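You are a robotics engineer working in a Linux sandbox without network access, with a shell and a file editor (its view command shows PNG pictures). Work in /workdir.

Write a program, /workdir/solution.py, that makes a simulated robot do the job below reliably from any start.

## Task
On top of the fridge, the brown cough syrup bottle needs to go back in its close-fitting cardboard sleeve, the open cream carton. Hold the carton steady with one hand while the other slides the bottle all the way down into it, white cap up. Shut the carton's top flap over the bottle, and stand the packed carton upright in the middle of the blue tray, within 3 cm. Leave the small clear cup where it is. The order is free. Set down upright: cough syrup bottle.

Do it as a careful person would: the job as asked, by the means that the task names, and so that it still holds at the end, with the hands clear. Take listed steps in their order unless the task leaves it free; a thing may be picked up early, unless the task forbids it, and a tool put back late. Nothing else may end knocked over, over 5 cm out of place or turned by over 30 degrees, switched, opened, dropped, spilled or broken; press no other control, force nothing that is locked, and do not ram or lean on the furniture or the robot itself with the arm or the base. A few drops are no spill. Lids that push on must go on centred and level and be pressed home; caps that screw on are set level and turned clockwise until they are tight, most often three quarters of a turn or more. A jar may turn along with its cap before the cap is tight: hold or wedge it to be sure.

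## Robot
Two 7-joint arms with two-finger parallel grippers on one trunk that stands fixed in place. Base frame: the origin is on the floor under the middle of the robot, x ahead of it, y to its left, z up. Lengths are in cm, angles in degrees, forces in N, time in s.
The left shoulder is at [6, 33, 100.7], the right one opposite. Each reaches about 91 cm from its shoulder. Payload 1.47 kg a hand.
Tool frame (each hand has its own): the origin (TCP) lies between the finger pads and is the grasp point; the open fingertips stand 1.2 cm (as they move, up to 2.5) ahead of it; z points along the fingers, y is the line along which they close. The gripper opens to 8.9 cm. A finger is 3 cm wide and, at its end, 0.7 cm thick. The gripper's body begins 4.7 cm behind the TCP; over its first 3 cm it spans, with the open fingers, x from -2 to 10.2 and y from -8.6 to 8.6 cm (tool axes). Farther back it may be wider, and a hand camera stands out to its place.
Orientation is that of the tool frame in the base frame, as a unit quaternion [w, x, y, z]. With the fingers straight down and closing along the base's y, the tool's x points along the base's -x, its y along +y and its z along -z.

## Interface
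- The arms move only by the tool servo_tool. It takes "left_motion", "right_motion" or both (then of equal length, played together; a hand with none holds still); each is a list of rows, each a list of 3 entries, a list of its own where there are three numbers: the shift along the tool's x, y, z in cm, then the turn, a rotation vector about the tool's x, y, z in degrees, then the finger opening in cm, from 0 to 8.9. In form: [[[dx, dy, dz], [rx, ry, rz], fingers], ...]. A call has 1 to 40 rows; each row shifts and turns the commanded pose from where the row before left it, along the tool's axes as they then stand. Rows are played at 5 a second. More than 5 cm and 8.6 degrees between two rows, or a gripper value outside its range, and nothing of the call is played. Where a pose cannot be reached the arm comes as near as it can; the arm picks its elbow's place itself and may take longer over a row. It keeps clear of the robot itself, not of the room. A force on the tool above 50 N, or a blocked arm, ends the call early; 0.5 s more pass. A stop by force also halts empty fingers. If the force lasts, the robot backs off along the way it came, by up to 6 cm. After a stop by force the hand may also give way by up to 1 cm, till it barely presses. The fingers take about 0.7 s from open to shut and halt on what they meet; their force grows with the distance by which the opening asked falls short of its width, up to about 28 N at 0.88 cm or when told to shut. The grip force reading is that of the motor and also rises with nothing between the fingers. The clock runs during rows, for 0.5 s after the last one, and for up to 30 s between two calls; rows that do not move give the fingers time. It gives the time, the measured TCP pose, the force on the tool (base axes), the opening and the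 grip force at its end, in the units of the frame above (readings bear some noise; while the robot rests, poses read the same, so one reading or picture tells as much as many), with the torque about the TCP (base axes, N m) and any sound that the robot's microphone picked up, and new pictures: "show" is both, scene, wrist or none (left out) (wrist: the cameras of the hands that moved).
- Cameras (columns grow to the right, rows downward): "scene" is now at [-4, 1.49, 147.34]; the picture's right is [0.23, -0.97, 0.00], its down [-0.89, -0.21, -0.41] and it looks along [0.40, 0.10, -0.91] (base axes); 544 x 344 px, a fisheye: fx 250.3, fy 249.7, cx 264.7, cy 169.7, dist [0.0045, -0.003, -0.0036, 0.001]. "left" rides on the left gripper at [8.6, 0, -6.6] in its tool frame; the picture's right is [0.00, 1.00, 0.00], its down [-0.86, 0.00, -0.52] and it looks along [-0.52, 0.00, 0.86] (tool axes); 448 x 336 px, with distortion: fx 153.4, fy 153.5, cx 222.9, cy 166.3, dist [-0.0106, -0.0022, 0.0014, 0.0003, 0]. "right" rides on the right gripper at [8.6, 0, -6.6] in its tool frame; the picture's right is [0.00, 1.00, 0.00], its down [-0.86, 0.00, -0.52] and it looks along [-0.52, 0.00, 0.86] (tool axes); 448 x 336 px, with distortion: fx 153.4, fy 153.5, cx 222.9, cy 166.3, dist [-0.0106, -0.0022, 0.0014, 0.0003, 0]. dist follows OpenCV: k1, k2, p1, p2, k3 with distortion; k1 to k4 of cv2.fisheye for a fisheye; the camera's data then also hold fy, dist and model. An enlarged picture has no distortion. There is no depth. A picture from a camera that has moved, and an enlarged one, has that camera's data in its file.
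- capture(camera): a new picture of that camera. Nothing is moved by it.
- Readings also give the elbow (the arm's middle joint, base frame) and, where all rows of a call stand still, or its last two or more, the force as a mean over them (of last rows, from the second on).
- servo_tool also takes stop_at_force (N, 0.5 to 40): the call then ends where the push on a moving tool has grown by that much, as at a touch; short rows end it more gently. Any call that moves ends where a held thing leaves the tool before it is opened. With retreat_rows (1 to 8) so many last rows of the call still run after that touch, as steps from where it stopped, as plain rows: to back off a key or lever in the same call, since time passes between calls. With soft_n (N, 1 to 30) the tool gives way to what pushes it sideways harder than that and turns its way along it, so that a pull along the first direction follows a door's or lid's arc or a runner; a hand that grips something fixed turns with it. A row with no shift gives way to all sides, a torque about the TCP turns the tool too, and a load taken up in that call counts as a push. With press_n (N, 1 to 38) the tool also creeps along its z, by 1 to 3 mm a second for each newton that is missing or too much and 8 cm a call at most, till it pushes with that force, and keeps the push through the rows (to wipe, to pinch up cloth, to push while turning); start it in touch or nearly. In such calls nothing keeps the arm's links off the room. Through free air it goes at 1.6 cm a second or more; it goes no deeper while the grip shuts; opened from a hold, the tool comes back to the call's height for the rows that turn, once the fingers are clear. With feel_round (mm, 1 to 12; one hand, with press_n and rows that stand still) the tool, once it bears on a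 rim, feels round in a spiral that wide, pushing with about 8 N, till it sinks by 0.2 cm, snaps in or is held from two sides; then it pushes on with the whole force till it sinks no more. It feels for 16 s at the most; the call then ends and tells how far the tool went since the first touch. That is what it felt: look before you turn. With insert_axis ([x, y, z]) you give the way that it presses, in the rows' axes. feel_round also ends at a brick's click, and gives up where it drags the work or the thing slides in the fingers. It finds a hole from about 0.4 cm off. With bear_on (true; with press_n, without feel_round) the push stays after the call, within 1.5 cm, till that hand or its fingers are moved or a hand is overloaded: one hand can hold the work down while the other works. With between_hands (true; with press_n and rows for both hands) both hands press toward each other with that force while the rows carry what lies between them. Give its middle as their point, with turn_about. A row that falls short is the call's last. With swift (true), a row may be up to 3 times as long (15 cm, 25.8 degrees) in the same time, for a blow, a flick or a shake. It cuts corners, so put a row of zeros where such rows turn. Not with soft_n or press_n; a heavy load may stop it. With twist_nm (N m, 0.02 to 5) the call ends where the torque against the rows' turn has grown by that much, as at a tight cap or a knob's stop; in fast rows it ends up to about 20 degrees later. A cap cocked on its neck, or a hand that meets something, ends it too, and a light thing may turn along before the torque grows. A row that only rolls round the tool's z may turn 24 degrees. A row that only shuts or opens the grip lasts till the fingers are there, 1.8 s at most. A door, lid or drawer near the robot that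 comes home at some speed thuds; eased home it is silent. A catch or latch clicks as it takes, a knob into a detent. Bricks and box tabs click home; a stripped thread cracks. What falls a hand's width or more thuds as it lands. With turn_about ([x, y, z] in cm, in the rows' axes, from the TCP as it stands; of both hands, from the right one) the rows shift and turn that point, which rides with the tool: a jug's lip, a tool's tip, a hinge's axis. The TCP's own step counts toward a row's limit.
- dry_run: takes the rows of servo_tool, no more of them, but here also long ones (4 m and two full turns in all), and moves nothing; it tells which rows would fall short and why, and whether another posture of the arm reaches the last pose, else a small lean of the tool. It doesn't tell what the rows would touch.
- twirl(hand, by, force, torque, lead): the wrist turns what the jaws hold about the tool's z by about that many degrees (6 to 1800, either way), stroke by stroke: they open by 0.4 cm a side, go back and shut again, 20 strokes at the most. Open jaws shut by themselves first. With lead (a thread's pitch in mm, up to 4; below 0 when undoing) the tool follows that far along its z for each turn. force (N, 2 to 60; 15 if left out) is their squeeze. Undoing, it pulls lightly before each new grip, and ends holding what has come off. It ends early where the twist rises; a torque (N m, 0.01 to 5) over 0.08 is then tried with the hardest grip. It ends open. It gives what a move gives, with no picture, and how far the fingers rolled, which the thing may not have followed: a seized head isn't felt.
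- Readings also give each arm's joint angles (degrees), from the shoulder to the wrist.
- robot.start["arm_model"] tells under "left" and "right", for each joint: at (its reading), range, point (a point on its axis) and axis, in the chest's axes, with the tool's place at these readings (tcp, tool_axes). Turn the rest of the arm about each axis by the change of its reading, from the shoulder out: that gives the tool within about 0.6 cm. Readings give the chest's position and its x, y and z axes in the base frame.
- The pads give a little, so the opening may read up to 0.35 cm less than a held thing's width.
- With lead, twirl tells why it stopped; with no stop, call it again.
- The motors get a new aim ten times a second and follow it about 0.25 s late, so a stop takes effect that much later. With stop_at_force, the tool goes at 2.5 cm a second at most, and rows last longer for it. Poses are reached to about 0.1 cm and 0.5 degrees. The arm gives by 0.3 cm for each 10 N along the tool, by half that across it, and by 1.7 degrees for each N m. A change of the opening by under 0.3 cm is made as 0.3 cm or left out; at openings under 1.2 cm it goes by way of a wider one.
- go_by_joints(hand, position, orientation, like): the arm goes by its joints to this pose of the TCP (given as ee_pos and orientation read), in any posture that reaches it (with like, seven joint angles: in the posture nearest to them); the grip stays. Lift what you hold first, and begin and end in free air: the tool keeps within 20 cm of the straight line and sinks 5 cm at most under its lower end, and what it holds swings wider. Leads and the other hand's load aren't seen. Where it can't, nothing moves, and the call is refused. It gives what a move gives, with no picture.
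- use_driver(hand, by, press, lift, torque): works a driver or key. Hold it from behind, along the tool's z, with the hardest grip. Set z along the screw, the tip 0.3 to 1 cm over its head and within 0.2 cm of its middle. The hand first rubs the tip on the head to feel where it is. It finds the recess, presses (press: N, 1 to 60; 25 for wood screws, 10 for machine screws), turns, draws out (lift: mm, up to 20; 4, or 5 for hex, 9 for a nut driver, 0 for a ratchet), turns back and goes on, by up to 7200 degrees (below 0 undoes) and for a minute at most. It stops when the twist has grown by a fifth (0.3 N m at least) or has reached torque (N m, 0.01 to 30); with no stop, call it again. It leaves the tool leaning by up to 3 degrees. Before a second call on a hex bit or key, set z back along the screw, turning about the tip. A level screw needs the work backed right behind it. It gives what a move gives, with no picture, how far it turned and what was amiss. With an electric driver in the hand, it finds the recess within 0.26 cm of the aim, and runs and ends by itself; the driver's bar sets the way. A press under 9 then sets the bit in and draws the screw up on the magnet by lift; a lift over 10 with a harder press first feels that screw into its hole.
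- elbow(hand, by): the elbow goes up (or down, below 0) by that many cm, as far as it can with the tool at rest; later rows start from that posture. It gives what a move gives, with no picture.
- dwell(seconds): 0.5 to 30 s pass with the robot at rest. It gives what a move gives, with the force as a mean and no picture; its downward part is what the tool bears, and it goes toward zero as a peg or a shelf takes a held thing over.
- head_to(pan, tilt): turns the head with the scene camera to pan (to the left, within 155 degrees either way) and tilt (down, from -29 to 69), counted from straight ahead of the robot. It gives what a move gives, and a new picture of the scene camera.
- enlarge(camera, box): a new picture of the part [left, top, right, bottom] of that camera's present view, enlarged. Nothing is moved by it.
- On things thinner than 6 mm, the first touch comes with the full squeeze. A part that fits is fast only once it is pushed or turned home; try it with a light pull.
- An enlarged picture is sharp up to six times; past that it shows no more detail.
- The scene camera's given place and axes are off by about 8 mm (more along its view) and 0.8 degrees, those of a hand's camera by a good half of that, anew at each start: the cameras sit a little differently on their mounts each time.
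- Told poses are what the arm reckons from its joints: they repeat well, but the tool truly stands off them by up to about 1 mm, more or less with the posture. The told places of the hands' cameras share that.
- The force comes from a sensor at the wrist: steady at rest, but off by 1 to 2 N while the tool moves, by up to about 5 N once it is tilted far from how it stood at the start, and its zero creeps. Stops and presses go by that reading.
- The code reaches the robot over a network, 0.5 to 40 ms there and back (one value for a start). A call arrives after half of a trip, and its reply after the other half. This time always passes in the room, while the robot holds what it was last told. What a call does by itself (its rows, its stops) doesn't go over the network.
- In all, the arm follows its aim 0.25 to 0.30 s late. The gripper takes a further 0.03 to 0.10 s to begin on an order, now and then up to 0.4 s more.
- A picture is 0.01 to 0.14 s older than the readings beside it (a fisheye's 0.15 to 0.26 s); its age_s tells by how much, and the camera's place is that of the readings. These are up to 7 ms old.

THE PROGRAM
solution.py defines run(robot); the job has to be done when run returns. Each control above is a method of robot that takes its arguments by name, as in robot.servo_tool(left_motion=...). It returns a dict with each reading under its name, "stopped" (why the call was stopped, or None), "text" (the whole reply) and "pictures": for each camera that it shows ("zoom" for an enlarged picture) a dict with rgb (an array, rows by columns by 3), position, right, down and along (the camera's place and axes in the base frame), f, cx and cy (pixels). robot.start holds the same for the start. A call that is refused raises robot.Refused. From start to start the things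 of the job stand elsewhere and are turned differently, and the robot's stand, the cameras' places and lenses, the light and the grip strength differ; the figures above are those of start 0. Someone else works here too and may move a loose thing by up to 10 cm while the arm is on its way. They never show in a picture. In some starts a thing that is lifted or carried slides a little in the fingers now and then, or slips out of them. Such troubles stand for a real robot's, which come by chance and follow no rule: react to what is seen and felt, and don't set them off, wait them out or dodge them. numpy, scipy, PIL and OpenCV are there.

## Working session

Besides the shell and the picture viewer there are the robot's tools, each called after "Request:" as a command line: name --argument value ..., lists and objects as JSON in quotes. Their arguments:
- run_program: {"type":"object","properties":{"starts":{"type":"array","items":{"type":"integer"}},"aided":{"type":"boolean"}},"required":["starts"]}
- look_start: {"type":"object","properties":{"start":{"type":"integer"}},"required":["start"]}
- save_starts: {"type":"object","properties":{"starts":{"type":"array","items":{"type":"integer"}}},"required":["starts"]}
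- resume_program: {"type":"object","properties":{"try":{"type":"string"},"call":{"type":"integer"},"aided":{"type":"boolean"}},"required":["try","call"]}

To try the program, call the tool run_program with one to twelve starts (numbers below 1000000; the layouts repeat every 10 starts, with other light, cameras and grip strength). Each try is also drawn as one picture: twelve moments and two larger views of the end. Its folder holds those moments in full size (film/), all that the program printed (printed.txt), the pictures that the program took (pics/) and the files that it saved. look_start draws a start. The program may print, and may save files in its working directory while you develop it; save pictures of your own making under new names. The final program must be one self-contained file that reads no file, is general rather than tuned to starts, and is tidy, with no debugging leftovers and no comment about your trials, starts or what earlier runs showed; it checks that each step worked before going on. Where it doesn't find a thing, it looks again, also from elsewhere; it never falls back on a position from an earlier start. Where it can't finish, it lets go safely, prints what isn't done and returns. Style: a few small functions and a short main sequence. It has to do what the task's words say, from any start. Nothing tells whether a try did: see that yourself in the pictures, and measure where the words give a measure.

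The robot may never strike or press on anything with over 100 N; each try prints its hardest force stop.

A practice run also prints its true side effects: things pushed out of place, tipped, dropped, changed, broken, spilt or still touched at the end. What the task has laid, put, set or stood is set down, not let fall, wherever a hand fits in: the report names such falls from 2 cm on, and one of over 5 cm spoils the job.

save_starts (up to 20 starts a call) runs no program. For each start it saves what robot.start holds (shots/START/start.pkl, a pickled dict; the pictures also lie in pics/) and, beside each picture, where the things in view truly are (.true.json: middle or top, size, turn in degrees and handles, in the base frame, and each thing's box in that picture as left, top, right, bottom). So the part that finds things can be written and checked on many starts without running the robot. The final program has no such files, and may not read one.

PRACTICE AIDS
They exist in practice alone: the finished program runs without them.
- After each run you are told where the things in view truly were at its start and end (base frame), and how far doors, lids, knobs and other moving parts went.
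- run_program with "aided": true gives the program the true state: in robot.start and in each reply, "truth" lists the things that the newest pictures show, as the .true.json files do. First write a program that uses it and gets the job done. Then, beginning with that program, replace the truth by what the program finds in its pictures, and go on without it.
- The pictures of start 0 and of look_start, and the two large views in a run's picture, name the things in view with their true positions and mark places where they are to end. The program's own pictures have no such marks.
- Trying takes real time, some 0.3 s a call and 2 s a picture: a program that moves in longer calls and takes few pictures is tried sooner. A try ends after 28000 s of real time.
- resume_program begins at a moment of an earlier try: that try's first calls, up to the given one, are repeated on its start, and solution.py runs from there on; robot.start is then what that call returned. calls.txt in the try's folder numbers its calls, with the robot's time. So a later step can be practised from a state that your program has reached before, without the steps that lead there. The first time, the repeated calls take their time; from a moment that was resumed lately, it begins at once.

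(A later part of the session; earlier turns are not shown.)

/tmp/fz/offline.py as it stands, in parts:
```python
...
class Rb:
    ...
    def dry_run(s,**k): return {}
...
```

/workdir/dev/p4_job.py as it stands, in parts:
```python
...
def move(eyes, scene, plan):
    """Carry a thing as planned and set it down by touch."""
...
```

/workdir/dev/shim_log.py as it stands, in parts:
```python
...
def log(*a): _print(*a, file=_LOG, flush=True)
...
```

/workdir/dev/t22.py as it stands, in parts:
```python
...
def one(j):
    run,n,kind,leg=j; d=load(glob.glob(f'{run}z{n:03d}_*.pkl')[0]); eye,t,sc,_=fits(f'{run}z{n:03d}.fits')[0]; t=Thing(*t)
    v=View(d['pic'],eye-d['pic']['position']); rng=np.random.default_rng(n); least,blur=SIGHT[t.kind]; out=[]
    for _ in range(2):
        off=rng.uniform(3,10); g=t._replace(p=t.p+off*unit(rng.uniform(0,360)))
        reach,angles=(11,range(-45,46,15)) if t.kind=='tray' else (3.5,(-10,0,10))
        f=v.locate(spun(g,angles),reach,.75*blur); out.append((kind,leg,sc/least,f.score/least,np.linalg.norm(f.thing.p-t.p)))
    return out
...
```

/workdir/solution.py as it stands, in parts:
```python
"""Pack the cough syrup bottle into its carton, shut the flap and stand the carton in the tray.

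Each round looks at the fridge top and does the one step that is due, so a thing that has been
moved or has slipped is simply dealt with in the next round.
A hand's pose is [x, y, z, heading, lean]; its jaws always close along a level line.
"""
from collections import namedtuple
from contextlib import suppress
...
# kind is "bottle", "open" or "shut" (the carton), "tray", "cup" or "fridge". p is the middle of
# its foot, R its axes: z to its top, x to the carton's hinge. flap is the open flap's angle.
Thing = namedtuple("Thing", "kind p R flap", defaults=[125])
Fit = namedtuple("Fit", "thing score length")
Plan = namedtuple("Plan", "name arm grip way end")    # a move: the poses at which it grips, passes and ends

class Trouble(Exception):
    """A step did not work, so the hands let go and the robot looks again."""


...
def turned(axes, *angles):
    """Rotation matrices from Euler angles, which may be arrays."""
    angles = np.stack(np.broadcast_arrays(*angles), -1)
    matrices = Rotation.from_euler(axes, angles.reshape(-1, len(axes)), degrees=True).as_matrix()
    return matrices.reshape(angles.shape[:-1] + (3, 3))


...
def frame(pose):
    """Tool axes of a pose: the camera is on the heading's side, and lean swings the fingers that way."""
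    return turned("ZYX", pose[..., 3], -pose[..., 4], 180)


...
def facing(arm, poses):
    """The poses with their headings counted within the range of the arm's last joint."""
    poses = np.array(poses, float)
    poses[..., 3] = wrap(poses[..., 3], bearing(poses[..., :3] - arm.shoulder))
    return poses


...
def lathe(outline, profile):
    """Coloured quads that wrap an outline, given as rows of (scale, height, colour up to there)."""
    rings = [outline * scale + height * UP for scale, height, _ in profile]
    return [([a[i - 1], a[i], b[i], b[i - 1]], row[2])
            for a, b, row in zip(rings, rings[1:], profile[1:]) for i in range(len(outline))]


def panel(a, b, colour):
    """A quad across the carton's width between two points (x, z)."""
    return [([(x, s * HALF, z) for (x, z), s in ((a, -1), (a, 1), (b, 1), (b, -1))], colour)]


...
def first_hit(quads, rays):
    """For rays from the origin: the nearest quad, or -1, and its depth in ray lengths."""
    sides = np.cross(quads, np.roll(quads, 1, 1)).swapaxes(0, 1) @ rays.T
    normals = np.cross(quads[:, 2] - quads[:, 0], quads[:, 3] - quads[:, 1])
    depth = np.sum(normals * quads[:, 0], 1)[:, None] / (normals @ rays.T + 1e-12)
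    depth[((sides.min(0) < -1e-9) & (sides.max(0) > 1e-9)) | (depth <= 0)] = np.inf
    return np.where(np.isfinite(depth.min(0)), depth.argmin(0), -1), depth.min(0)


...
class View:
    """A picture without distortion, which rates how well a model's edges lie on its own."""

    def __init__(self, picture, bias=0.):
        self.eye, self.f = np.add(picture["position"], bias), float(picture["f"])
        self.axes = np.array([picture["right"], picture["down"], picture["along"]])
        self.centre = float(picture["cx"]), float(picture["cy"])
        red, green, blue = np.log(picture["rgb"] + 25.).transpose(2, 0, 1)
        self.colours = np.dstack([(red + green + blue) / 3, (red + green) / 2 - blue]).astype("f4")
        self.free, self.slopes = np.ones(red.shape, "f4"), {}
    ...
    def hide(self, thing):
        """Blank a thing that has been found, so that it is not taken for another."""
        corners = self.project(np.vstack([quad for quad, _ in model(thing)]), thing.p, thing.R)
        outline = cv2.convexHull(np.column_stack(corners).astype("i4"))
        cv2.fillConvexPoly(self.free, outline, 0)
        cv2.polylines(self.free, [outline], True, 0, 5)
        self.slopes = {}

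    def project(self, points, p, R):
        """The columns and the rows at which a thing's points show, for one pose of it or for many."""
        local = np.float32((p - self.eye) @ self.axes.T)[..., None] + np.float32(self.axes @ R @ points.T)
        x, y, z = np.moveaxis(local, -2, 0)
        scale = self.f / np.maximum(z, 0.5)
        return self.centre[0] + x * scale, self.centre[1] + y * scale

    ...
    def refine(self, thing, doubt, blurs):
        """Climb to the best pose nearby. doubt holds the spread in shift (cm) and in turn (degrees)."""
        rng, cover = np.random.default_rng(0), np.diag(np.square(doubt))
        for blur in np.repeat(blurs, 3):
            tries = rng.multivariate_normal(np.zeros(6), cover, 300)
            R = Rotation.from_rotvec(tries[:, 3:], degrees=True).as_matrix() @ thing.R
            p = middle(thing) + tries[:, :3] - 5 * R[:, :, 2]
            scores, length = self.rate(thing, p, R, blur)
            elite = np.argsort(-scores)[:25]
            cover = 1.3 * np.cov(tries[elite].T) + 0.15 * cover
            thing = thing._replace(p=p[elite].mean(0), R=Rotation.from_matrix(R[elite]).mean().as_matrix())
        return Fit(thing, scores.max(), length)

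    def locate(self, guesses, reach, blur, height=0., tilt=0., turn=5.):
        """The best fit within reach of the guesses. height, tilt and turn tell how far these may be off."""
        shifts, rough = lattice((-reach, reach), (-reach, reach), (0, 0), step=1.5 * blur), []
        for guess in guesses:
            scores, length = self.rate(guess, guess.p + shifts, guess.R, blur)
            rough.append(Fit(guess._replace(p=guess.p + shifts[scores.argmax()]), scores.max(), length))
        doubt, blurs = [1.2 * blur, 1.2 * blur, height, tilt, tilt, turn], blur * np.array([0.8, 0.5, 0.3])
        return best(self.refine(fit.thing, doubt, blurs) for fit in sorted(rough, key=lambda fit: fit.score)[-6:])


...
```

```bash
cd /workdir/dev; cp -r ../dev ../dev_bak020; cat > p0_head.py <<'E'
"""Pack the cough syrup bottle into its carton, shut the flap and stand the carton in the tray.

Each round looks at the fridge top and does the one step that is due, so a thing that has been
moved or has slipped is simply dealt with in the next round. Things are found by laying the edges
of small models over the pictures. Lengths are in cm and angles in degrees.
A hand's pose is [x, y, z, heading, lean]; its jaws always close along a level line.
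"""
from collections import namedtuple
from contextlib import suppress
from itertools import product

import cv2
import numpy as np
from scipy.spatial.transform import Rotation

TOP = 85.0                  # height of the fridge top
FRIDGE = (26.5, 27.4)       # half its depth and width
TRAY = (9.8, 15.3)          # half the tray's width and length
HALF, RIM = 2.35, 10.7      # carton: half its width, its height
RADIUS, TALL = 1.9, 9.9     # bottle: radius, height with the cap
CAP = 1.44                  # radius of the cap
PINCH = 1.1                 # how far down the cap the fingertips reach
TIP = 2.45                  # nearly shut fingertips stand this far ahead of the TCP
SAFE = TOP + 22             # empty hands travel at this height
WIDE = 7.6                  # finger opening on the way to a thing
NEVER = 100                 # the cost of what cannot be done
ROUNDS = 30
UP = np.array([0., 0., 1.])

# kind is "bottle", "open" or "shut" (the carton), "tray", "cup" or "fridge". p is the middle of
# its foot, R its axes: z to its top, x to the carton's hinge. flap is the open flap's angle.
Thing = namedtuple("Thing", "kind p R flap", defaults=[125])
Fit = namedtuple("Fit", "thing score")
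Plan = namedtuple("Plan", "name arm grip way end")    # a move: the poses at which it grips, passes and ends


class Trouble(Exception):
    """A step did not work, so the hands let go and the robot looks again."""


# ---------------------------------------------------------------- geometry

def unit(heading):
    a = np.radians(heading)
    return np.stack([np.cos(a), np.sin(a), 0 * a], -1)


def bearing(v):
    return np.degrees(np.arctan2(v[..., 1], v[..., 0]))


def norm(v):
    return np.linalg.norm(v, axis=-1)


def wrap(angle, about=0.):
    return about + (angle - about + 180) % 360 - 180


def turned(axes, *angles):
    """Rotation matrices from Euler angles, which may be arrays."""
    angles = np.stack(np.broadcast_arrays(*angles), -1)
    matrices = Rotation.from_euler(axes, angles.reshape(-1, len(axes)), degrees=True).as_matrix()
    return matrices.reshape(angles.shape[:-1] + (3, 3))


def lattice(*ranges, step=2.):
    ticks = [np.linspace(a, b, int(np.ceil((b - a) / step)) + 1) for a, b in ranges]
    return np.array(list(product(*ticks)))


def placed(points, p, R):
    return p[..., None, :] + points @ np.swapaxes(R, -1, -2)


def frame(pose):
    """Tool axes of a pose: the camera is on the heading's side, and lean swings the fingers that way."""
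    return turned("ZYX", pose[..., 3], -pose[..., 4], 180)


def shifted(pose, by):
    return np.concatenate([pose[..., :3] + by, pose[..., 3:]], -1)


def backed(pose, distance):
    return shifted(pose, -distance * frame(pose)[..., 2])


def level_with(pose, height):
    return shifted(pose, (height - pose[2]) * UP)


def raised(pose, height=SAFE):
    return level_with(pose, max(pose[2], height))


def facing(arm, poses):
    """The poses with their headings counted within the range of the arm's last joint."""
    poses = np.array(poses, float)
    poses[..., 3] = wrap(poses[..., 3], bearing(poses[..., :3] - arm.shoulder))
    return poses


def standing(thing):
    return thing.R[2, 2] > 0.7


def pointing(thing):
    """How a thing is turned: the heading of its hinge or, if it lies, of its top."""
    return bearing(thing.R[:, 0 if standing(thing) else 2])


def middle(thing):
    return thing.p + 5 * thing.R[:, 2]
E
cat > p1_arm.py <<'E'


# ---------------------------------------------------------------- arms

class Arm:
    """One arm. Each move is reckoned from the measured pose, so that errors do not add up."""

    def __init__(self, robot, side):
        self.robot, self.side, self.sign = robot, side, 1 if side == "left" else -1
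        self.shoulder = np.add(robot.start["chest position"], [6, 33 * self.sign, 0])
        self.rest = np.array([35, 42 * self.sign, TOP + 32, 0, 0])
        self.lookout = np.array([42, 33 * self.sign, TOP + 32, -38 * self.sign, 58])
        self.fingers = WIDE
        self.trail = []     # the poses passed since the fingers closed on a load
        self.tried = []     # the grips it has gone for
        self.note(robot.start)

    def note(self, reply):
        """Take in the readings. Returns why the call was stopped, if it was."""
        self.R = Rotation.from_quat(np.roll(reply[f"{self.side}_orientation"], -1)).as_matrix()
        lean = np.degrees(np.arctan2(self.R[2, 0], -self.R[2, 2]))
        self.pose = facing(self, np.r_[reply[f"{self.side}_ee_pos"], bearing(self.R[:, 1]) + 90, lean])
        self.held = reply[f"{self.side}_grip_width"] * (reply[f"{self.side}_grip_force"] > 3)
        return reply.get("stopped")

    def rows(self, poses, step, turn):
        """Rows that lead through the poses, after levelling the jaws if need be."""
        skew = Rotation.from_matrix(self.R.T @ frame(self.pose)).as_rotvec(degrees=True)
        levelling = int(np.ceil((norm(skew) - 1) / turn))
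        rows = [[[0, 0, 0], (skew / levelling).tolist(), self.fingers] for _ in range(levelling)]
        p, R = self.pose[:3], frame(self.pose) if levelling else self.R
        for a, b in zip((self.pose, *poses), poses):
            count = max(norm((b - a)[:3]) / step, norm((b - a)[3:]) / turn)
            for pose in np.linspace(a, b, int(count) + 2)[1:]:
                spin = Rotation.from_matrix(R.T @ frame(pose)).as_rotvec(degrees=True)
                rows.append([(R.T @ (pose[:3] - p)).tolist(), spin.tolist(), self.fingers])
                p, R = pose[:3], frame(pose)
        return rows

    def can(self, *poses):
        reply = self.robot.dry_run(**{f"{self.side}_motion": self.rows(poses, 25, 60)})
        return f"{self.side} hand would fall short" not in reply

    def play(self, rows, pause, **options):
        """Play the rows and then that many still ones. Returns why they were stopped, if they were."""
        rows = rows + pause * [[[0, 0, 0], [0, 0, 0], self.fingers]]
        for i in range(0, len(rows), 40):
            if stopped := self.note(self.robot.servo_tool(**{f"{self.side}_motion": rows[i:i + 40]}, **options)):
                return stopped
        return None

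    def go(self, *poses, step=4., **options):
        """Move through the poses and check the arrival. Tells whether a touch, if asked for, ended the move."""
        stopped = self.play(self.rows(poses, step, 7.5), 1, **options)
        if stopped and "as much as was asked" in stopped:
            return True
        if stopped or norm((self.pose - poses[-1]) / [1, 1, 1, 4, 4]) > 1:
            raise Trouble(stopped or f"the {self.side} hand fell short")
        self.trail += poses
        return False

    def feel(self, *poses, step=0.3, force=4):
        return self.go(*poses, step=step, stop_at_force=force)

    def grip(self, opening):
        self.fingers = opening
        self.play([], 3)

    def close_on(self, width, opening):
        self.grip(opening)
        self.trail = [self.pose]
        if abs(self.held - width) > 0.4:
            raise Trouble("the fingers closed on nothing of the right width")

    def set_down(self, height):
        """Lower the load till it stands: with the hand at that height, or higher if the load has slid."""
        goal = level_with(self.pose, height - 1.5)
        if self.feel(goal, step=0.4) and self.pose[2] > height + 0.6:
            self.feel(goal, step=0.4, force=6)
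        self.trail = []

    def let_go(self):
        """Open the hand and draw it back. A load in the air is first put back where it was taken."""
        with suppress(Trouble):
            if self.held > 1 and self.trail[1:]:
                self.go(*self.trail[:0:-1], step=2)
        with suppress(Trouble):
            if self.held > 1 and self.trail[1:]:
                self.set_down(self.trail[0][2])
        if self.held > 1:
            self.grip(WIDE)
        with suppress(Trouble):
            self.go(backed(self.pose, 7), step=2)

    def park(self):
        """Go beside the fridge, out of the head camera's view, with the elbow up."""
        if norm(self.pose - self.rest) < 2:
            return
        if self.pose[2] < SAFE or self.held > 1:
            self.let_go()
        with suppress(Trouble):
            self.go(raised(self.pose), np.r_[self.rest[:3], self.pose[3], 0])
        self.grip(WIDE)
        with suppress(self.robot.Refused):
            self.note(self.robot.go_by_joints(hand=self.side, position=self.rest[:3].tolist(),
                                              orientation=[0, 1, 0, 0], like=[-17, -35, 0, 107, 0, 108, -17]))
E
cat > p2a_match.py <<'E'


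# ---------------------------------------------------------------- models

# Colours as (lightness, yellowness): logarithms against the white of the fridge top.
WHITE, BLUE, BLACK, GREY = (0, 0), (-0.55, -1.8), (-1.5, 0), (-0.2, 0)
CREAM, HONEY, KRAFT, BROWN, SHADE = (-0.1, 0.1), (-0.45, 0.6), (-0.7, 0.45), (-0.9, 0.35), (-0.8, 0.1)


def ring(count, radius, start=0.):
    return radius * unit(start + np.arange(count) * 360 / count)


def rectangle(x, y, rounding=0.):
    arc = np.array([-45, 0, 45] if rounding else [0])
    return np.vstack([(x - rounding, y - rounding, 0) * np.sign(unit(a)) + rounding * unit(a + arc)
                      for a in (45, 135, 225, 315)])


def lathe(outline, profile):
    """Coloured quads that wrap an outline, given as rows of (scale, height, colour up to there)."""
    rings = [outline * scale + height * UP for scale, height, _ in profile]
    return [([a[i - 1], a[i], b[i], b[i - 1]], row[2])
            for a, b, row in zip(rings, rings[1:], profile[1:]) for i in range(len(outline))]


def panel(a, b, colour):
    """A quad across the carton's width between two points (x, z)."""
    return [([(x, s * HALF, z) for (x, z), s in ((a, -1), (a, 1), (b, 1), (b, -1))], colour)]


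def carton_quads(opening):
    """The carton with its brown bands and the honeycomb on its front, its flap open by that angle."""
    front = -HALF - 0.01
    quads = lathe(rectangle(HALF, HALF), [(0, 0, None), (1, 0, CREAM), (1, RIM - 0.62, CREAM), (1, RIM, BROWN),
                                          (0.98, RIM, SHADE), (0.98, 0.3, SHADE), (0, 0.3, SHADE)])
    quads += panel((front, RIM - 1.17), (front, RIM), BROWN)
    for cell in np.vstack([ring(6, 1.6), [0, 0, 0]]):
        corners = np.roll(cell + ring(6, 0.83, 30), 1, 1) + [front, 0, 6.62]
        quads += [(corners[:4], HONEY), (corners[[3, 4, 5, 0]], HONEY)]
    hinge, along = np.array([HALF, RIM + 0.05]), unit(180 - opening)[:2]
    outward, tip = np.array([along[1], -along[0]]), hinge + 2 * HALF * along
    quads += panel(hinge, tip, CREAM) + panel(tip - 0.1 * along, tip - 0.1 * along - 1.2 * outward, CREAM)
    return quads + panel(*[hinge + 0.01 * outward + (HALF + s) * along for s in (-0.67, 0.67)], BROWN)


MODELS = {
    "shut": carton_quads(0),
    "bottle": lathe(ring(24, 1), [(0, 0, None), (1.4, 0, BROWN), (1.7, 0.2, BROWN), (1.87, 0.6, BROWN),
                                  (1.87, 1.5, BROWN), (RADIUS, 2.15, KRAFT), (RADIUS, 5.8, GREY), (RADIUS, 6, BROWN),
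                                  (1.7, 6.8, BROWN), (1.1, 8.1, BROWN), (CAP, 8.1, GREY), (CAP, TALL, GREY),
                                  (0, TALL, GREY)]),
    "cup": lathe(ring(16, 1), [(1.55, 0, None), (2.05, 4.2, GREY), (0, 4.2, GREY)]),
    "tray": lathe(rectangle(*TRAY, 1.2),
                  [(0.945, 0, None), (0.945, 4.5, BLUE), (1, 4.5, BLUE), (1, 5, BLUE), (0, 5, BLUE)]),
    "fridge": [(rectangle(*FRIDGE), WHITE), (rectangle(2.4, 27) - [FRIDGE[0] + 3.9, 0, 0], WHITE)],    # top, door
    "fingers": [(np.add(quad, [0, y, 0]), BLACK) for y in (-4.24, 4.24)
                for quad, _ in lathe(rectangle(1.42, 0.38), [(1, -1.5, None), (1, 1.54, BLACK), (0, 1.54, BLACK)])],
}


def model(thing):
    return carton_quads(thing.flap) if thing.kind == "open" else MODELS[thing.kind]


def first_hit(quads, rays):
    """For rays from the origin: the nearest quad, or -1, and its depth in ray lengths."""
    sides = np.cross(quads, np.roll(quads, 1, 1)).swapaxes(0, 1) @ rays.T
    normals = np.cross(quads[:, 2] - quads[:, 0], quads[:, 3] - quads[:, 1])
    depth = np.sum(normals * quads[:, 0], 1)[:, None] / (normals @ rays.T + 1e-12)
    depth[((sides.min(0) < -1e-9) & (sides.max(0) > 1e-9)) | (depth <= 0)] = np.inf
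    return np.where(np.isfinite(depth.min(0)), depth.argmin(0), -1), depth.min(0)


def edge_points(quads, eye, spacing):
    """Points along the quads' edges, each with a small step into its quad as the eye sees it."""
    starts, runs = quads.reshape(-1, 3), (np.roll(quads, 1, 1) - quads).reshape(-1, 3)
    ends = np.cumsum(norm(runs))
    marks = np.arange(spacing / 2, ends[-1], spacing)
    side = np.searchsorted(ends, marks)
    points = starts[side] + runs[side] * (1 - (ends[side] - marks) / norm(runs[side]))[:, None]
    across = np.cross(points - eye, runs[side])
    sense = np.sign(np.sum(across * (quads[side // 4].mean(1) - points), 1))
    return points, across * (0.02 * sense / norm(across))[:, None]


def contours(thing, eye, spacing):
    """The model's edges that show from the eye: points, inward steps and the colour changes on each background."""
    quads, colours = (np.array(column, float) for column in zip(*model(thing)))
    points, inward = edge_points(quads, eye, spacing)
    (inner, near), (outer, far) = (first_hit(quads - eye, points + s * inward - eye) for s in (1, -1))
    beside = np.where(outer[:, None, None] < 0, [WHITE, BLUE, BLACK], colours[outer][:, None])
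    changes, ranges = colours[inner][:, None] - beside, norm(points - eye)
    shows = np.flatnonzero(((1 - np.maximum(near, far)) * ranges < 0.2) & (inner >= 0) & changes.any((1, 2)))
    cells = np.round((points - eye) * (np.median(ranges) / spacing / ranges)[:, None]) @ [1e8, 1e4, 1]
    once = shows[np.unique(cells[shows], return_index=True)[1]]
    return points[once], inward[once], changes[once] / (norm(changes[once])[..., None] + 1e-9)


# ---------------------------------------------------------------- seeing

# For each kind: the least score that counts as a find, and the blur (cm) of the search.
SIGHT = {"open": (10.5, 0.4), "shut": (10.5, 0.4), "bottle": (5.5, 0.4), "cup": (3.2, 0.4), "tray": (17, 1)}
FLAPS = (125, 130, 135, 141, 150, 165, 108, 90)
WORKSPACE = lattice((32, 98), (-30, 35), (TOP, TOP + 12), step=33)


def best(fits):
    return max(fits, key=lambda fit: fit.score)


class View:
    """A picture without distortion, which rates how well a model's edges lie on its own."""

    def __init__(self, picture, offset=0.):
        self.eye, self.f = np.add(picture["position"], offset), float(picture["f"])
        self.axes = np.array([picture["right"], picture["down"], picture["along"]])
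        self.centre = float(picture["cx"]), float(picture["cy"])
        red, green, blue = np.log(picture["rgb"] + 25.).transpose(2, 0, 1)
        self.colours = np.dstack([(red + green + blue) / 3, (red + green) / 2 - blue]).astype("f4")
        self.free, self.slopes = np.ones(red.shape, "f4"), {}

    def edges(self, sigma):
        """Colour gradients at a blur of sigma pixels, scaled so that faint edges count nearly like strong ones."""
        if sigma not in self.slopes:
            slope = np.dstack(np.gradient(cv2.GaussianBlur(self.colours, None, sigma), axis=(1, 0))) * 2.5 * sigma
            size = norm(slope) + 1e-6
            crest = cv2.dilate(size, np.ones((2 * sigma + 1,) * 2))
            self.slopes[sigma] = slope * (self.free / size * np.cbrt(size / (crest + 0.03)))[..., None]
        return self.slopes[sigma]

    def hide(self, thing):
        """Blank a thing that has been found, so that it is not taken for another."""
        corners = self.project(np.vstack([quad for quad, _ in model(thing)]), thing.p, thing.R)
        outline = cv2.convexHull(np.column_stack(corners).astype("i4"))
        cv2.fillConvexPoly(self.free, outline, 0)
        cv2.polylines(self.free, [outline], True, 0, 5)
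        self.slopes = {}

    def project(self, points, p, R):
        """The columns and the rows at which a thing's points show, for one pose of it or for many."""
        local = np.float32((p - self.eye) @ self.axes.T)[..., None] + np.float32(self.axes @ R @ points.T)
        x, y, z = np.moveaxis(local, -2, 0)
        scale = self.f / np.maximum(z, 0.5)
        return self.centre[0] + x * scale, self.centre[1] + y * scale

    def rate(self, thing, p, R, blur):
        """For poses near the thing's own: how many cm of its edges are found beyond chance."""
        spacing = max(1.5 * blur, 0.4)
        points, inward, changes = contours(thing, (self.eye - thing.p) @ thing.R, spacing)
        here, aside = (np.column_stack(self.project(x, thing.p, thing.R)) for x in (points, points + inward))
        across = (aside - here) / (norm(aside - here)[:, None] + 1e-9)
        wanted = (across[:, None, :, None] * changes[:, :, None, :]).reshape(-1, 3, 4)
        sigma = max(1, round(blur * self.f / norm(middle(thing) - self.eye)))
        found = cv2.remap(self.edges(sigma), *self.project(points, p, R), cv2.INTER_LINEAR)
        agree = (wanted.astype("f4") @ found.transpose(1, 2, 0)).max(1)
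        inside = ((here > 0) & (here < self.colours.shape[1::-1])).all(1)
        return (agree * agree * agree - 0.2)[inside].sum(0) * spacing

    def refine(self, thing, doubt, blurs):
        """Climb to the best pose nearby. doubt holds the spread in shift (cm) and in turn (degrees)."""
        rng, cover = np.random.default_rng(0), np.diag(np.square(doubt))
        for blur in np.repeat(blurs, 3):
            steps = rng.multivariate_normal(np.zeros(6), cover, 300)
            R = Rotation.from_rotvec(steps[:, 3:], degrees=True).as_matrix() @ thing.R
            p = middle(thing) + steps[:, :3] - 5 * R[:, :, 2]
            scores = self.rate(thing, p, R, blur)
            elite = np.argsort(-scores)[:25]
            cover = 1.3 * np.cov(steps[elite].T) + 0.15 * cover
            thing = thing._replace(p=p[elite].mean(0), R=Rotation.from_matrix(R[elite]).mean().as_matrix())
        return Fit(thing, scores.max())

    def locate(self, guesses, reach, blur, height=0., tilt=0., turn=5.):
        """The best fit within reach of the guesses. height, tilt and turn tell how far these may be off."""
        shifts, rough = lattice((-reach, reach), (-reach, reach), (0, 0), step=1.5 * blur), []
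        for guess in guesses:
            scores = self.rate(guess, guess.p + shifts, guess.R, blur)
            rough.append(Fit(guess._replace(p=guess.p + shifts[scores.argmax()]), scores.max()))
        doubt, blurs = [1.2 * blur, 1.2 * blur, height, tilt, tilt, turn], blur * np.array([0.8, 0.5, 0.3])
        return best(self.refine(fit.thing, doubt, blurs) for fit in sorted(rough, key=lambda fit: fit.score)[-6:])
E
cat > p2_see.py <<'E'


def ways(kinds, spots, upright=True):
    """The ways in which a thing may stand, or lie, with its middle over each of the spots."""
    found = []
    for kind in kinds:
        alike_after = {"bottle": 1, "cup": 1, "tray": 180}.get(kind, 360)
        yaws = range(0, alike_after, 15) if upright else np.arange(0, 360, 7.5)
        rolls = [0] if upright or kind == "bottle" else [0, 90, 180, 270]
        rest = 5 if upright else RADIUS if kind == "bottle" else HALF
        for spot, yaw, roll in product(spots, yaws, rolls):
            R = turned("ZYZ", yaw, 0 if upright else 90, roll)
            found.append(Thing(kind, np.r_[spot[:2], TOP + rest] - 5 * R[:, 2], R))
    return found


def spun(thing, angles):
    """The thing turned about the vertical through its middle by each of the angles."""
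    return [thing._replace(p=middle(thing) - 5 * R[:, 2], R=R) for R in turned("Z", np.array(angles)) @ thing.R]


def hinged(view, carton, kinds, blur):
    """The carton's best fit with its hinge on each of its four sides, beginning with the supposed one."""
    flaps = [(kind, flap) for kind in kinds for flap in (FLAPS if kind == "open" else [0])]
    return [view.locate([Thing(kind, carton.p, R, flap) for kind, flap in flaps], 1, blur)
            for R in carton.R @ turned("Z", np.arange(0, 360, 90))]


def find(view, kinds, fridge, lenient):
    """Search the whole fridge top for a thing; if it is not plainly standing, also lying, as the first kind."""
    least, blur = SIGHT[kinds[0]]
    cells = fridge.p + lattice((-16.5, 16.5), (-16.5, 16.5), (0, 0), step=16.5)
    fit = view.locate(ways(kinds, cells), 8.5, blur)
    if fit.score < 1.5 * least and kinds[0] not in ("tray", "cup"):
        fit = best([fit, view.locate(ways(kinds[:1], cells, upright=False), 8.5, blur)])
    if "open" in kinds:
        fit = best(hinged(view, fit.thing, kinds if standing(fit.thing) else kinds[:1], blur))
    return fit.thing if fit.score > (0.6 if lenient else 1) * least else None


class Eyes:
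    """The cameras, each with the offset by which it is found to sit beside its given place."""

    def __init__(self, robot, arms):
        self.robot, self.arms = robot, arms
        self.offsets = {"scene": [], "left": [], "right": []}
        self.last_seen = {}     # the cup, for when it is hidden
        self.close_up = {}      # what a hand's camera has seen better than the head's
        self.missed = set()     # what the last survey did not find, and may be half hidden
        robot.head_to(pan=0, tilt=45)

    def zoom(self, camera, points):
        """An enlarged picture of the part of the view that holds the points."""
        whole = self.robot.capture(camera=camera)["pictures"][camera]
        local = (points - whole["position"]) @ np.transpose([whole["right"], whole["down"], whole["along"]])
        off = norm(local[:, :2])[:, None] + 1e-9
        angle = np.minimum(np.arctan2(off, local[:, 2:]), 1.3)
        at = whole["f"] * local[:, :2] / off * (angle if camera == "scene" else np.tan(angle))
        at = np.clip(at + [whole["cx"], whole["cy"]], 0, whole["rgb"].shape[1::-1]).astype(int)
        return self.robot.enlarge(camera=camera, box=at.min(0).tolist() + at.max(0).tolist())["pictures"]["zoom"]

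    def by_hand(self, arm, points):
        """A view from the hand's camera, whose true place follows from where the open fingers show."""
        fingers = Thing("fingers", arm.pose[:3], arm.R)
        jaws = placed(lattice((-2, 2), (-5, 5), (0, 0)), fingers.p, fingers.R)
        picture = self.zoom(arm.side, np.vstack([points, jaws]))
        if arm.fingers == WIDE:
            seen = View(picture).refine(fingers, [0.45, 0.45, 0.45, 0, 0, 0], [0.4, 0.25, 0.12, 0.06]).thing
            self.offsets[arm.side].append((fingers.p - seen.p) @ arm.R)
        return View(picture, arm.R @ np.median(self.offsets[arm.side], 0))

    def survey(self, filled):
        """Everything on the fridge top, by the head camera and, where that is not enough, by the hands'."""
        wanted = {"carton": ["shut", "open"]} if filled else {"carton": ["open"], "bottle": ["bottle"]}
        wanted.update(tray=["tray"], cup=["cup"])
        view = View(self.zoom("scene", WORKSPACE), sum(self.offsets["scene"]))
        guesses = [Thing("fridge", np.array([x, 0, TOP]), np.eye(3)) for x in (56, 66, 76)]
        scene = {"fridge": view.locate(guesses, 9, 0.7, turn=1.5).thing, **self.close_up}
        self.gather(scene, wanted, view)
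        for arm in self.arms[::-1]:
            if not self.offsets["scene"] or wanted.keys() - scene.keys():
                arm.go(arm.lookout)
                view = self.by_hand(arm, WORKSPACE)
                arm.park()
                scene = self.aligned(scene, view)
                self.gather(scene, wanted, view)
        self.last_seen, self.close_up = {"cup": scene.get("cup")}, {}
        self.missed = wanted.keys() - scene.keys() - {"cup"}
        if lacking := self.missed - {"bottle"}:
            raise Trouble(f"the {min(lacking)} is not to be seen")
        return scene

    def gather(self, scene, wanted, view):
        """Add to the scene those of the wanted things that this view shows."""
        for name, kinds in wanted.items():
            thing = scene.get(name) or find(view, kinds, scene["fridge"], name in self.missed)
            if thing := thing or self.last_seen.get(name):
                scene[name] = thing
                view.hide(thing)

    def aligned(self, scene, view):
        """The scene shifted to where a hand's camera has it, which also tells the head camera's offset."""
        things = [thing for thing in scene.values() if thing.kind in SIGHT]
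        fits = [view.locate([thing], 4.5, SIGHT[thing.kind][1]) for thing in things]
        shifts = [fit.thing.p - thing.p for thing, fit in zip(things, fits) if fit.score > SIGHT[thing.kind][0]]
        if not shifts:
            return scene
        self.offsets["scene"].append(np.median(shifts, 0) * [1, 1, 0])
        return {name: thing._replace(p=thing.p + self.offsets["scene"][-1]) for name, thing in scene.items()}

    def inspect(self, arm, thing):
        """Find a thing again from close by."""
        least, blur = SIGHT[thing.kind]
        size, reach, angles = (22, 11, range(-45, 46, 15)) if thing.kind == "tray" else (8, 3.5, (-10, 0, 10))
        view = self.by_hand(arm, middle(thing) + lattice((-size, size), (-size, size), (-5, 7), step=size))
        fit = view.locate(spun(thing, angles), reach, 0.75 * blur)
        if thing.kind == "open":
            fit, *others = hinged(view, fit.thing, ["open"], 0.75 * blur)
            if best(others).score > max(fit.score + 3, least):
                self.close_up = {"carton": best(others).thing}
                raise Trouble("the flap is on another side than it seemed")
        if fit.score < 0.7 * least:
            raise Trouble("a thing is no longer where it was seen")
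        return fit.thing

    def at_mouth(self, holder, thing, tilt):
        """A fine fit, by the holding hand's camera, of its carton or of the bottle's foot over that."""
        view = self.by_hand(holder, holder.pose[:3] + lattice((-4, 4), (-4, 4), (2, 10), step=8))
        guesses = [thing._replace(p=thing.p + z * UP) for z in (-0.9, -0.6, -0.3, 0, 0.3)]
        fit = view.locate(guesses, 0.8, 0.11, height=0.15, tilt=tilt, turn=2 * tilt)
        return fit.thing if fit.score > 2.5 else thing
E
```

```text
(no output)
```

```bash
cd /workdir/dev; ls; wc -l p*.py; cat p0_head.py p1_arm.py
```

```text
build.sh
dbg1.py
dbg2.py
e1.py
e2.py
e3.py
e4.py
e5.py
e6.py
fuzz.py
fuzz2.py
k1.py
k2.py
kin.py
lg.sh
lib0.py
lying.pkl
mont.py
offline.py
p0_head.py
p1_arm.py
p2_see.py
p2a_match.py
p3_plan.py
p4_job.py
rect.py
rect2.py
shim_drop.py
shim_exotic.py
shim_log.py
shim_truth.py
sub.py
t1.py
t10.py
t11.py
t12.py
t13.py
t14.py
t15.py
t16.py
t17.py
t18.py
t19.py
t2.py
t20.py
t21.py
t22.py
t3.py
t4.py
t5.py
t6.py
t7.py
t8.py
t9.py
view.py
vt.py
zv.py
  114 p0_head.py
  106 p1_arm.py
  131 p2_see.py
  180 p2a_match.py
  295 p3_plan.py
  151 p4_job.py
  977 total
"""Pack the cough syrup bottle into its carton, shut the flap and stand the carton in the tray.

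Each round looks at the fridge top and does the one step that is due, so a thing that has been
moved or has slipped is simply dealt with in the next round. Things are found by laying the edges
of small models over the pictures. Lengths are in cm and angles in degrees.
A hand's pose is [x, y, z, heading, lean]; its jaws always close along a level line.
"""
from collections import namedtuple
from contextlib import suppress
from itertools import product

import cv2
import numpy as np
from scipy.spatial.transform import Rotation

TOP = 85.0                  # height of the fridge top
FRIDGE = (26.5, 27.4)       # half its depth and width
TRAY = (9.8, 15.3)          # half the tray's width and length
HALF, RIM = 2.35, 10.7      # carton: half its width, its height
RADIUS, TALL = 1.9, 9.9     # bottle: radius, height with the cap
CAP = 1.44                  # radius of the cap
PINCH = 1.1                 # how far down the cap the fingertips reach
TIP = 2.45                  # nearly shut fingertips stand this far ahead of the TCP
SAFE = TOP + 22             # empty hands travel at this height
WIDE = 7.6                  # finger opening on the way to a thing
NEVER = 100                 # the cost of what cannot be done
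ROUNDS = 30
UP = np.array([0., 0., 1.])

# kind is "bottle", "open" or "shut" (the carton), "tray", "cup" or "fridge". p is the middle of
# its foot, R its axes: z to its top, x to the carton's hinge. flap is the open flap's angle.
Thing = namedtuple("Thing", "kind p R flap", defaults=[125])
Fit = namedtuple("Fit", "thing score")
Plan = namedtuple("Plan", "name arm grip way end")    # a move: the poses at which it grips, passes and ends


class Trouble(Exception):
    """A step did not work, so the hands let go and the robot looks again."""


# ---------------------------------------------------------------- geometry

def unit(heading):
    a = np.radians(heading)
    return np.stack([np.cos(a), np.sin(a), 0 * a], -1)


def bearing(v):
    return np.degrees(np.arctan2(v[..., 1], v[..., 0]))


def norm(v):
    return np.linalg.norm(v, axis=-1)


def wrap(angle, about=0.):
    return about + (angle - about + 180) % 360 - 180


def turned(axes, *angles):
    """Rotation matrices from Euler angles, which may be arrays."""
    angles = np.stack(np.broadcast_arrays(*angles), -1)
    matrices = Rotation.from_euler(axes, angles.reshape(-1, len(axes)), degrees=True).as_matrix()
    return matrices.reshape(angles.shape[:-1] + (3, 3))


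def lattice(*ranges, step=2.):
    ticks = [np.linspace(a, b, int(np.ceil((b - a) / step)) + 1) for a, b in ranges]
    return np.array(list(product(*ticks)))


def placed(points, p, R):
    return p[..., None, :] + points @ np.swapaxes(R, -1, -2)


def frame(pose):
    """Tool axes of a pose: the camera is on the heading's side, and lean swings the fingers that way."""
    return turned("ZYX", pose[..., 3], -pose[..., 4], 180)


def shifted(pose, by):
    return np.concatenate([pose[..., :3] + by, pose[..., 3:]], -1)


def backed(pose, distance):
    return shifted(pose, -distance * frame(pose)[..., 2])


def level_with(pose, height):
    return shifted(pose, (height - pose[2]) * UP)


def raised(pose, height=SAFE):
    return level_with(pose, max(pose[2], height))


def facing(arm, poses):
    """The poses with their headings counted within the range of the arm's last joint."""
    poses = np.array(poses, float)
    poses[..., 3] = wrap(poses[..., 3], bearing(poses[..., :3] - arm.shoulder))
    return poses


def standing(thing):
    return thing.R[2, 2] > 0.7


def pointing(thing):
    """How a thing is turned: the heading of its hinge or, if it lies, of its top."""
    return bearing(thing.R[:, 0 if standing(thing) else 2])


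def middle(thing):
    return thing.p + 5 * thing.R[:, 2]


# ---------------------------------------------------------------- arms

class Arm:
    """One arm. Each move is reckoned from the measured pose, so that errors do not add up."""

    def __init__(self, robot, side):
        self.robot, self.side, self.sign = robot, side, 1 if side == "left" else -1
        self.shoulder = np.add(robot.start["chest position"], [6, 33 * self.sign, 0])
        self.rest = np.array([35, 42 * self.sign, TOP + 32, 0, 0])
        self.lookout = np.array([42, 33 * self.sign, TOP + 32, -38 * self.sign, 58])
        self.fingers = WIDE
        self.trail = []     # the poses passed since the fingers closed on a load
        self.tried = []     # the grips it has gone for
        self.note(robot.start)

    def note(self, reply):
        """Take in the readings. Returns why the call was stopped, if it was."""
        self.R = Rotation.from_quat(np.roll(reply[f"{self.side}_orientation"], -1)).as_matrix()
        lean = np.degrees(np.arctan2(self.R[2, 0], -self.R[2, 2]))
        self.pose = facing(self, np.r_[reply[f"{self.side}_ee_pos"], bearing(self.R[:, 1]) + 90, lean])
        self.held = reply[f"{self.side}_grip_width"] * (reply[f"{self.side}_grip_force"] > 3)
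        return reply.get("stopped")

    def rows(self, poses, step, turn):
        """Rows that lead through the poses, after levelling the jaws if need be."""
        skew = Rotation.from_matrix(self.R.T @ frame(self.pose)).as_rotvec(degrees=True)
        levelling = int(np.ceil((norm(skew) - 1) / turn))
        rows = [[[0, 0, 0], (skew / levelling).tolist(), self.fingers] for _ in range(levelling)]
        p, R = self.pose[:3], frame(self.pose) if levelling else self.R
        for a, b in zip((self.pose, *poses), poses):
            count = max(norm((b - a)[:3]) / step, norm((b - a)[3:]) / turn)
            for pose in np.linspace(a, b, int(count) + 2)[1:]:
                spin = Rotation.from_matrix(R.T @ frame(pose)).as_rotvec(degrees=True)
                rows.append([(R.T @ (pose[:3] - p)).tolist(), spin.tolist(), self.fingers])
                p, R = pose[:3], frame(pose)
        return rows

    def can(self, *poses):
        reply = self.robot.dry_run(**{f"{self.side}_motion": self.rows(poses, 25, 60)})
        return f"{self.side} hand would fall short" not in reply

    def play(self, rows, pause, **options):
        """Play the rows and then that many still ones. Returns why they were stopped, if they were."""
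        rows = rows + pause * [[[0, 0, 0], [0, 0, 0], self.fingers]]
        for i in range(0, len(rows), 40):
            if stopped := self.note(self.robot.servo_tool(**{f"{self.side}_motion": rows[i:i + 40]}, **options)):
                return stopped
        return None

    def go(self, *poses, step=4., **options):
        """Move through the poses and check the arrival. Tells whether a touch, if asked for, ended the move."""
        stopped = self.play(self.rows(poses, step, 7.5), 1, **options)
        if stopped and "as much as was asked" in stopped:
            return True
        if stopped or norm((self.pose - poses[-1]) / [1, 1, 1, 4, 4]) > 1:
            raise Trouble(stopped or f"the {self.side} hand fell short")
        self.trail += poses
        return False

    def feel(self, *poses, step=0.3, force=4):
        return self.go(*poses, step=step, stop_at_force=force)

    def grip(self, opening):
        self.fingers = opening
        self.play([], 3)

    def close_on(self, width, opening):
        self.grip(opening)
        self.trail = [self.pose]
        if abs(self.held - width) > 0.4:
            raise Trouble("the fingers closed on nothing of the right width")

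    def set_down(self, height):
        """Lower the load till it stands: with the hand at that height, or higher if the load has slid."""
        goal = level_with(self.pose, height - 1.5)
        if self.feel(goal, step=0.4) and self.pose[2] > height + 0.6:
            self.feel(goal, step=0.4, force=6)
        self.trail = []

    def let_go(self):
        """Open the hand and draw it back. A load in the air is first put back where it was taken."""
        with suppress(Trouble):
            if self.held > 1 and self.trail[1:]:
                self.go(*self.trail[:0:-1], step=2)
        with suppress(Trouble):
            if self.held > 1 and self.trail[1:]:
                self.set_down(self.trail[0][2])
        if self.held > 1:
            self.grip(WIDE)
        with suppress(Trouble):
            self.go(backed(self.pose, 7), step=2)

    def park(self):
        """Go beside the fridge, out of the head camera's view, with the elbow up."""
        if norm(self.pose - self.rest) < 2:
            return
        if self.pose[2] < SAFE or self.held > 1:
            self.let_go()
        with suppress(Trouble):
            self.go(raised(self.pose), np.r_[self.rest[:3], self.pose[3], 0])
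        self.grip(WIDE)
        with suppress(self.robot.Refused):
            self.note(self.robot.go_by_joints(hand=self.side, position=self.rest[:3].tolist(),
                                              orientation=[0, 1, 0, 0], like=[-17, -35, 0, 107, 0, 108, -17]))
```

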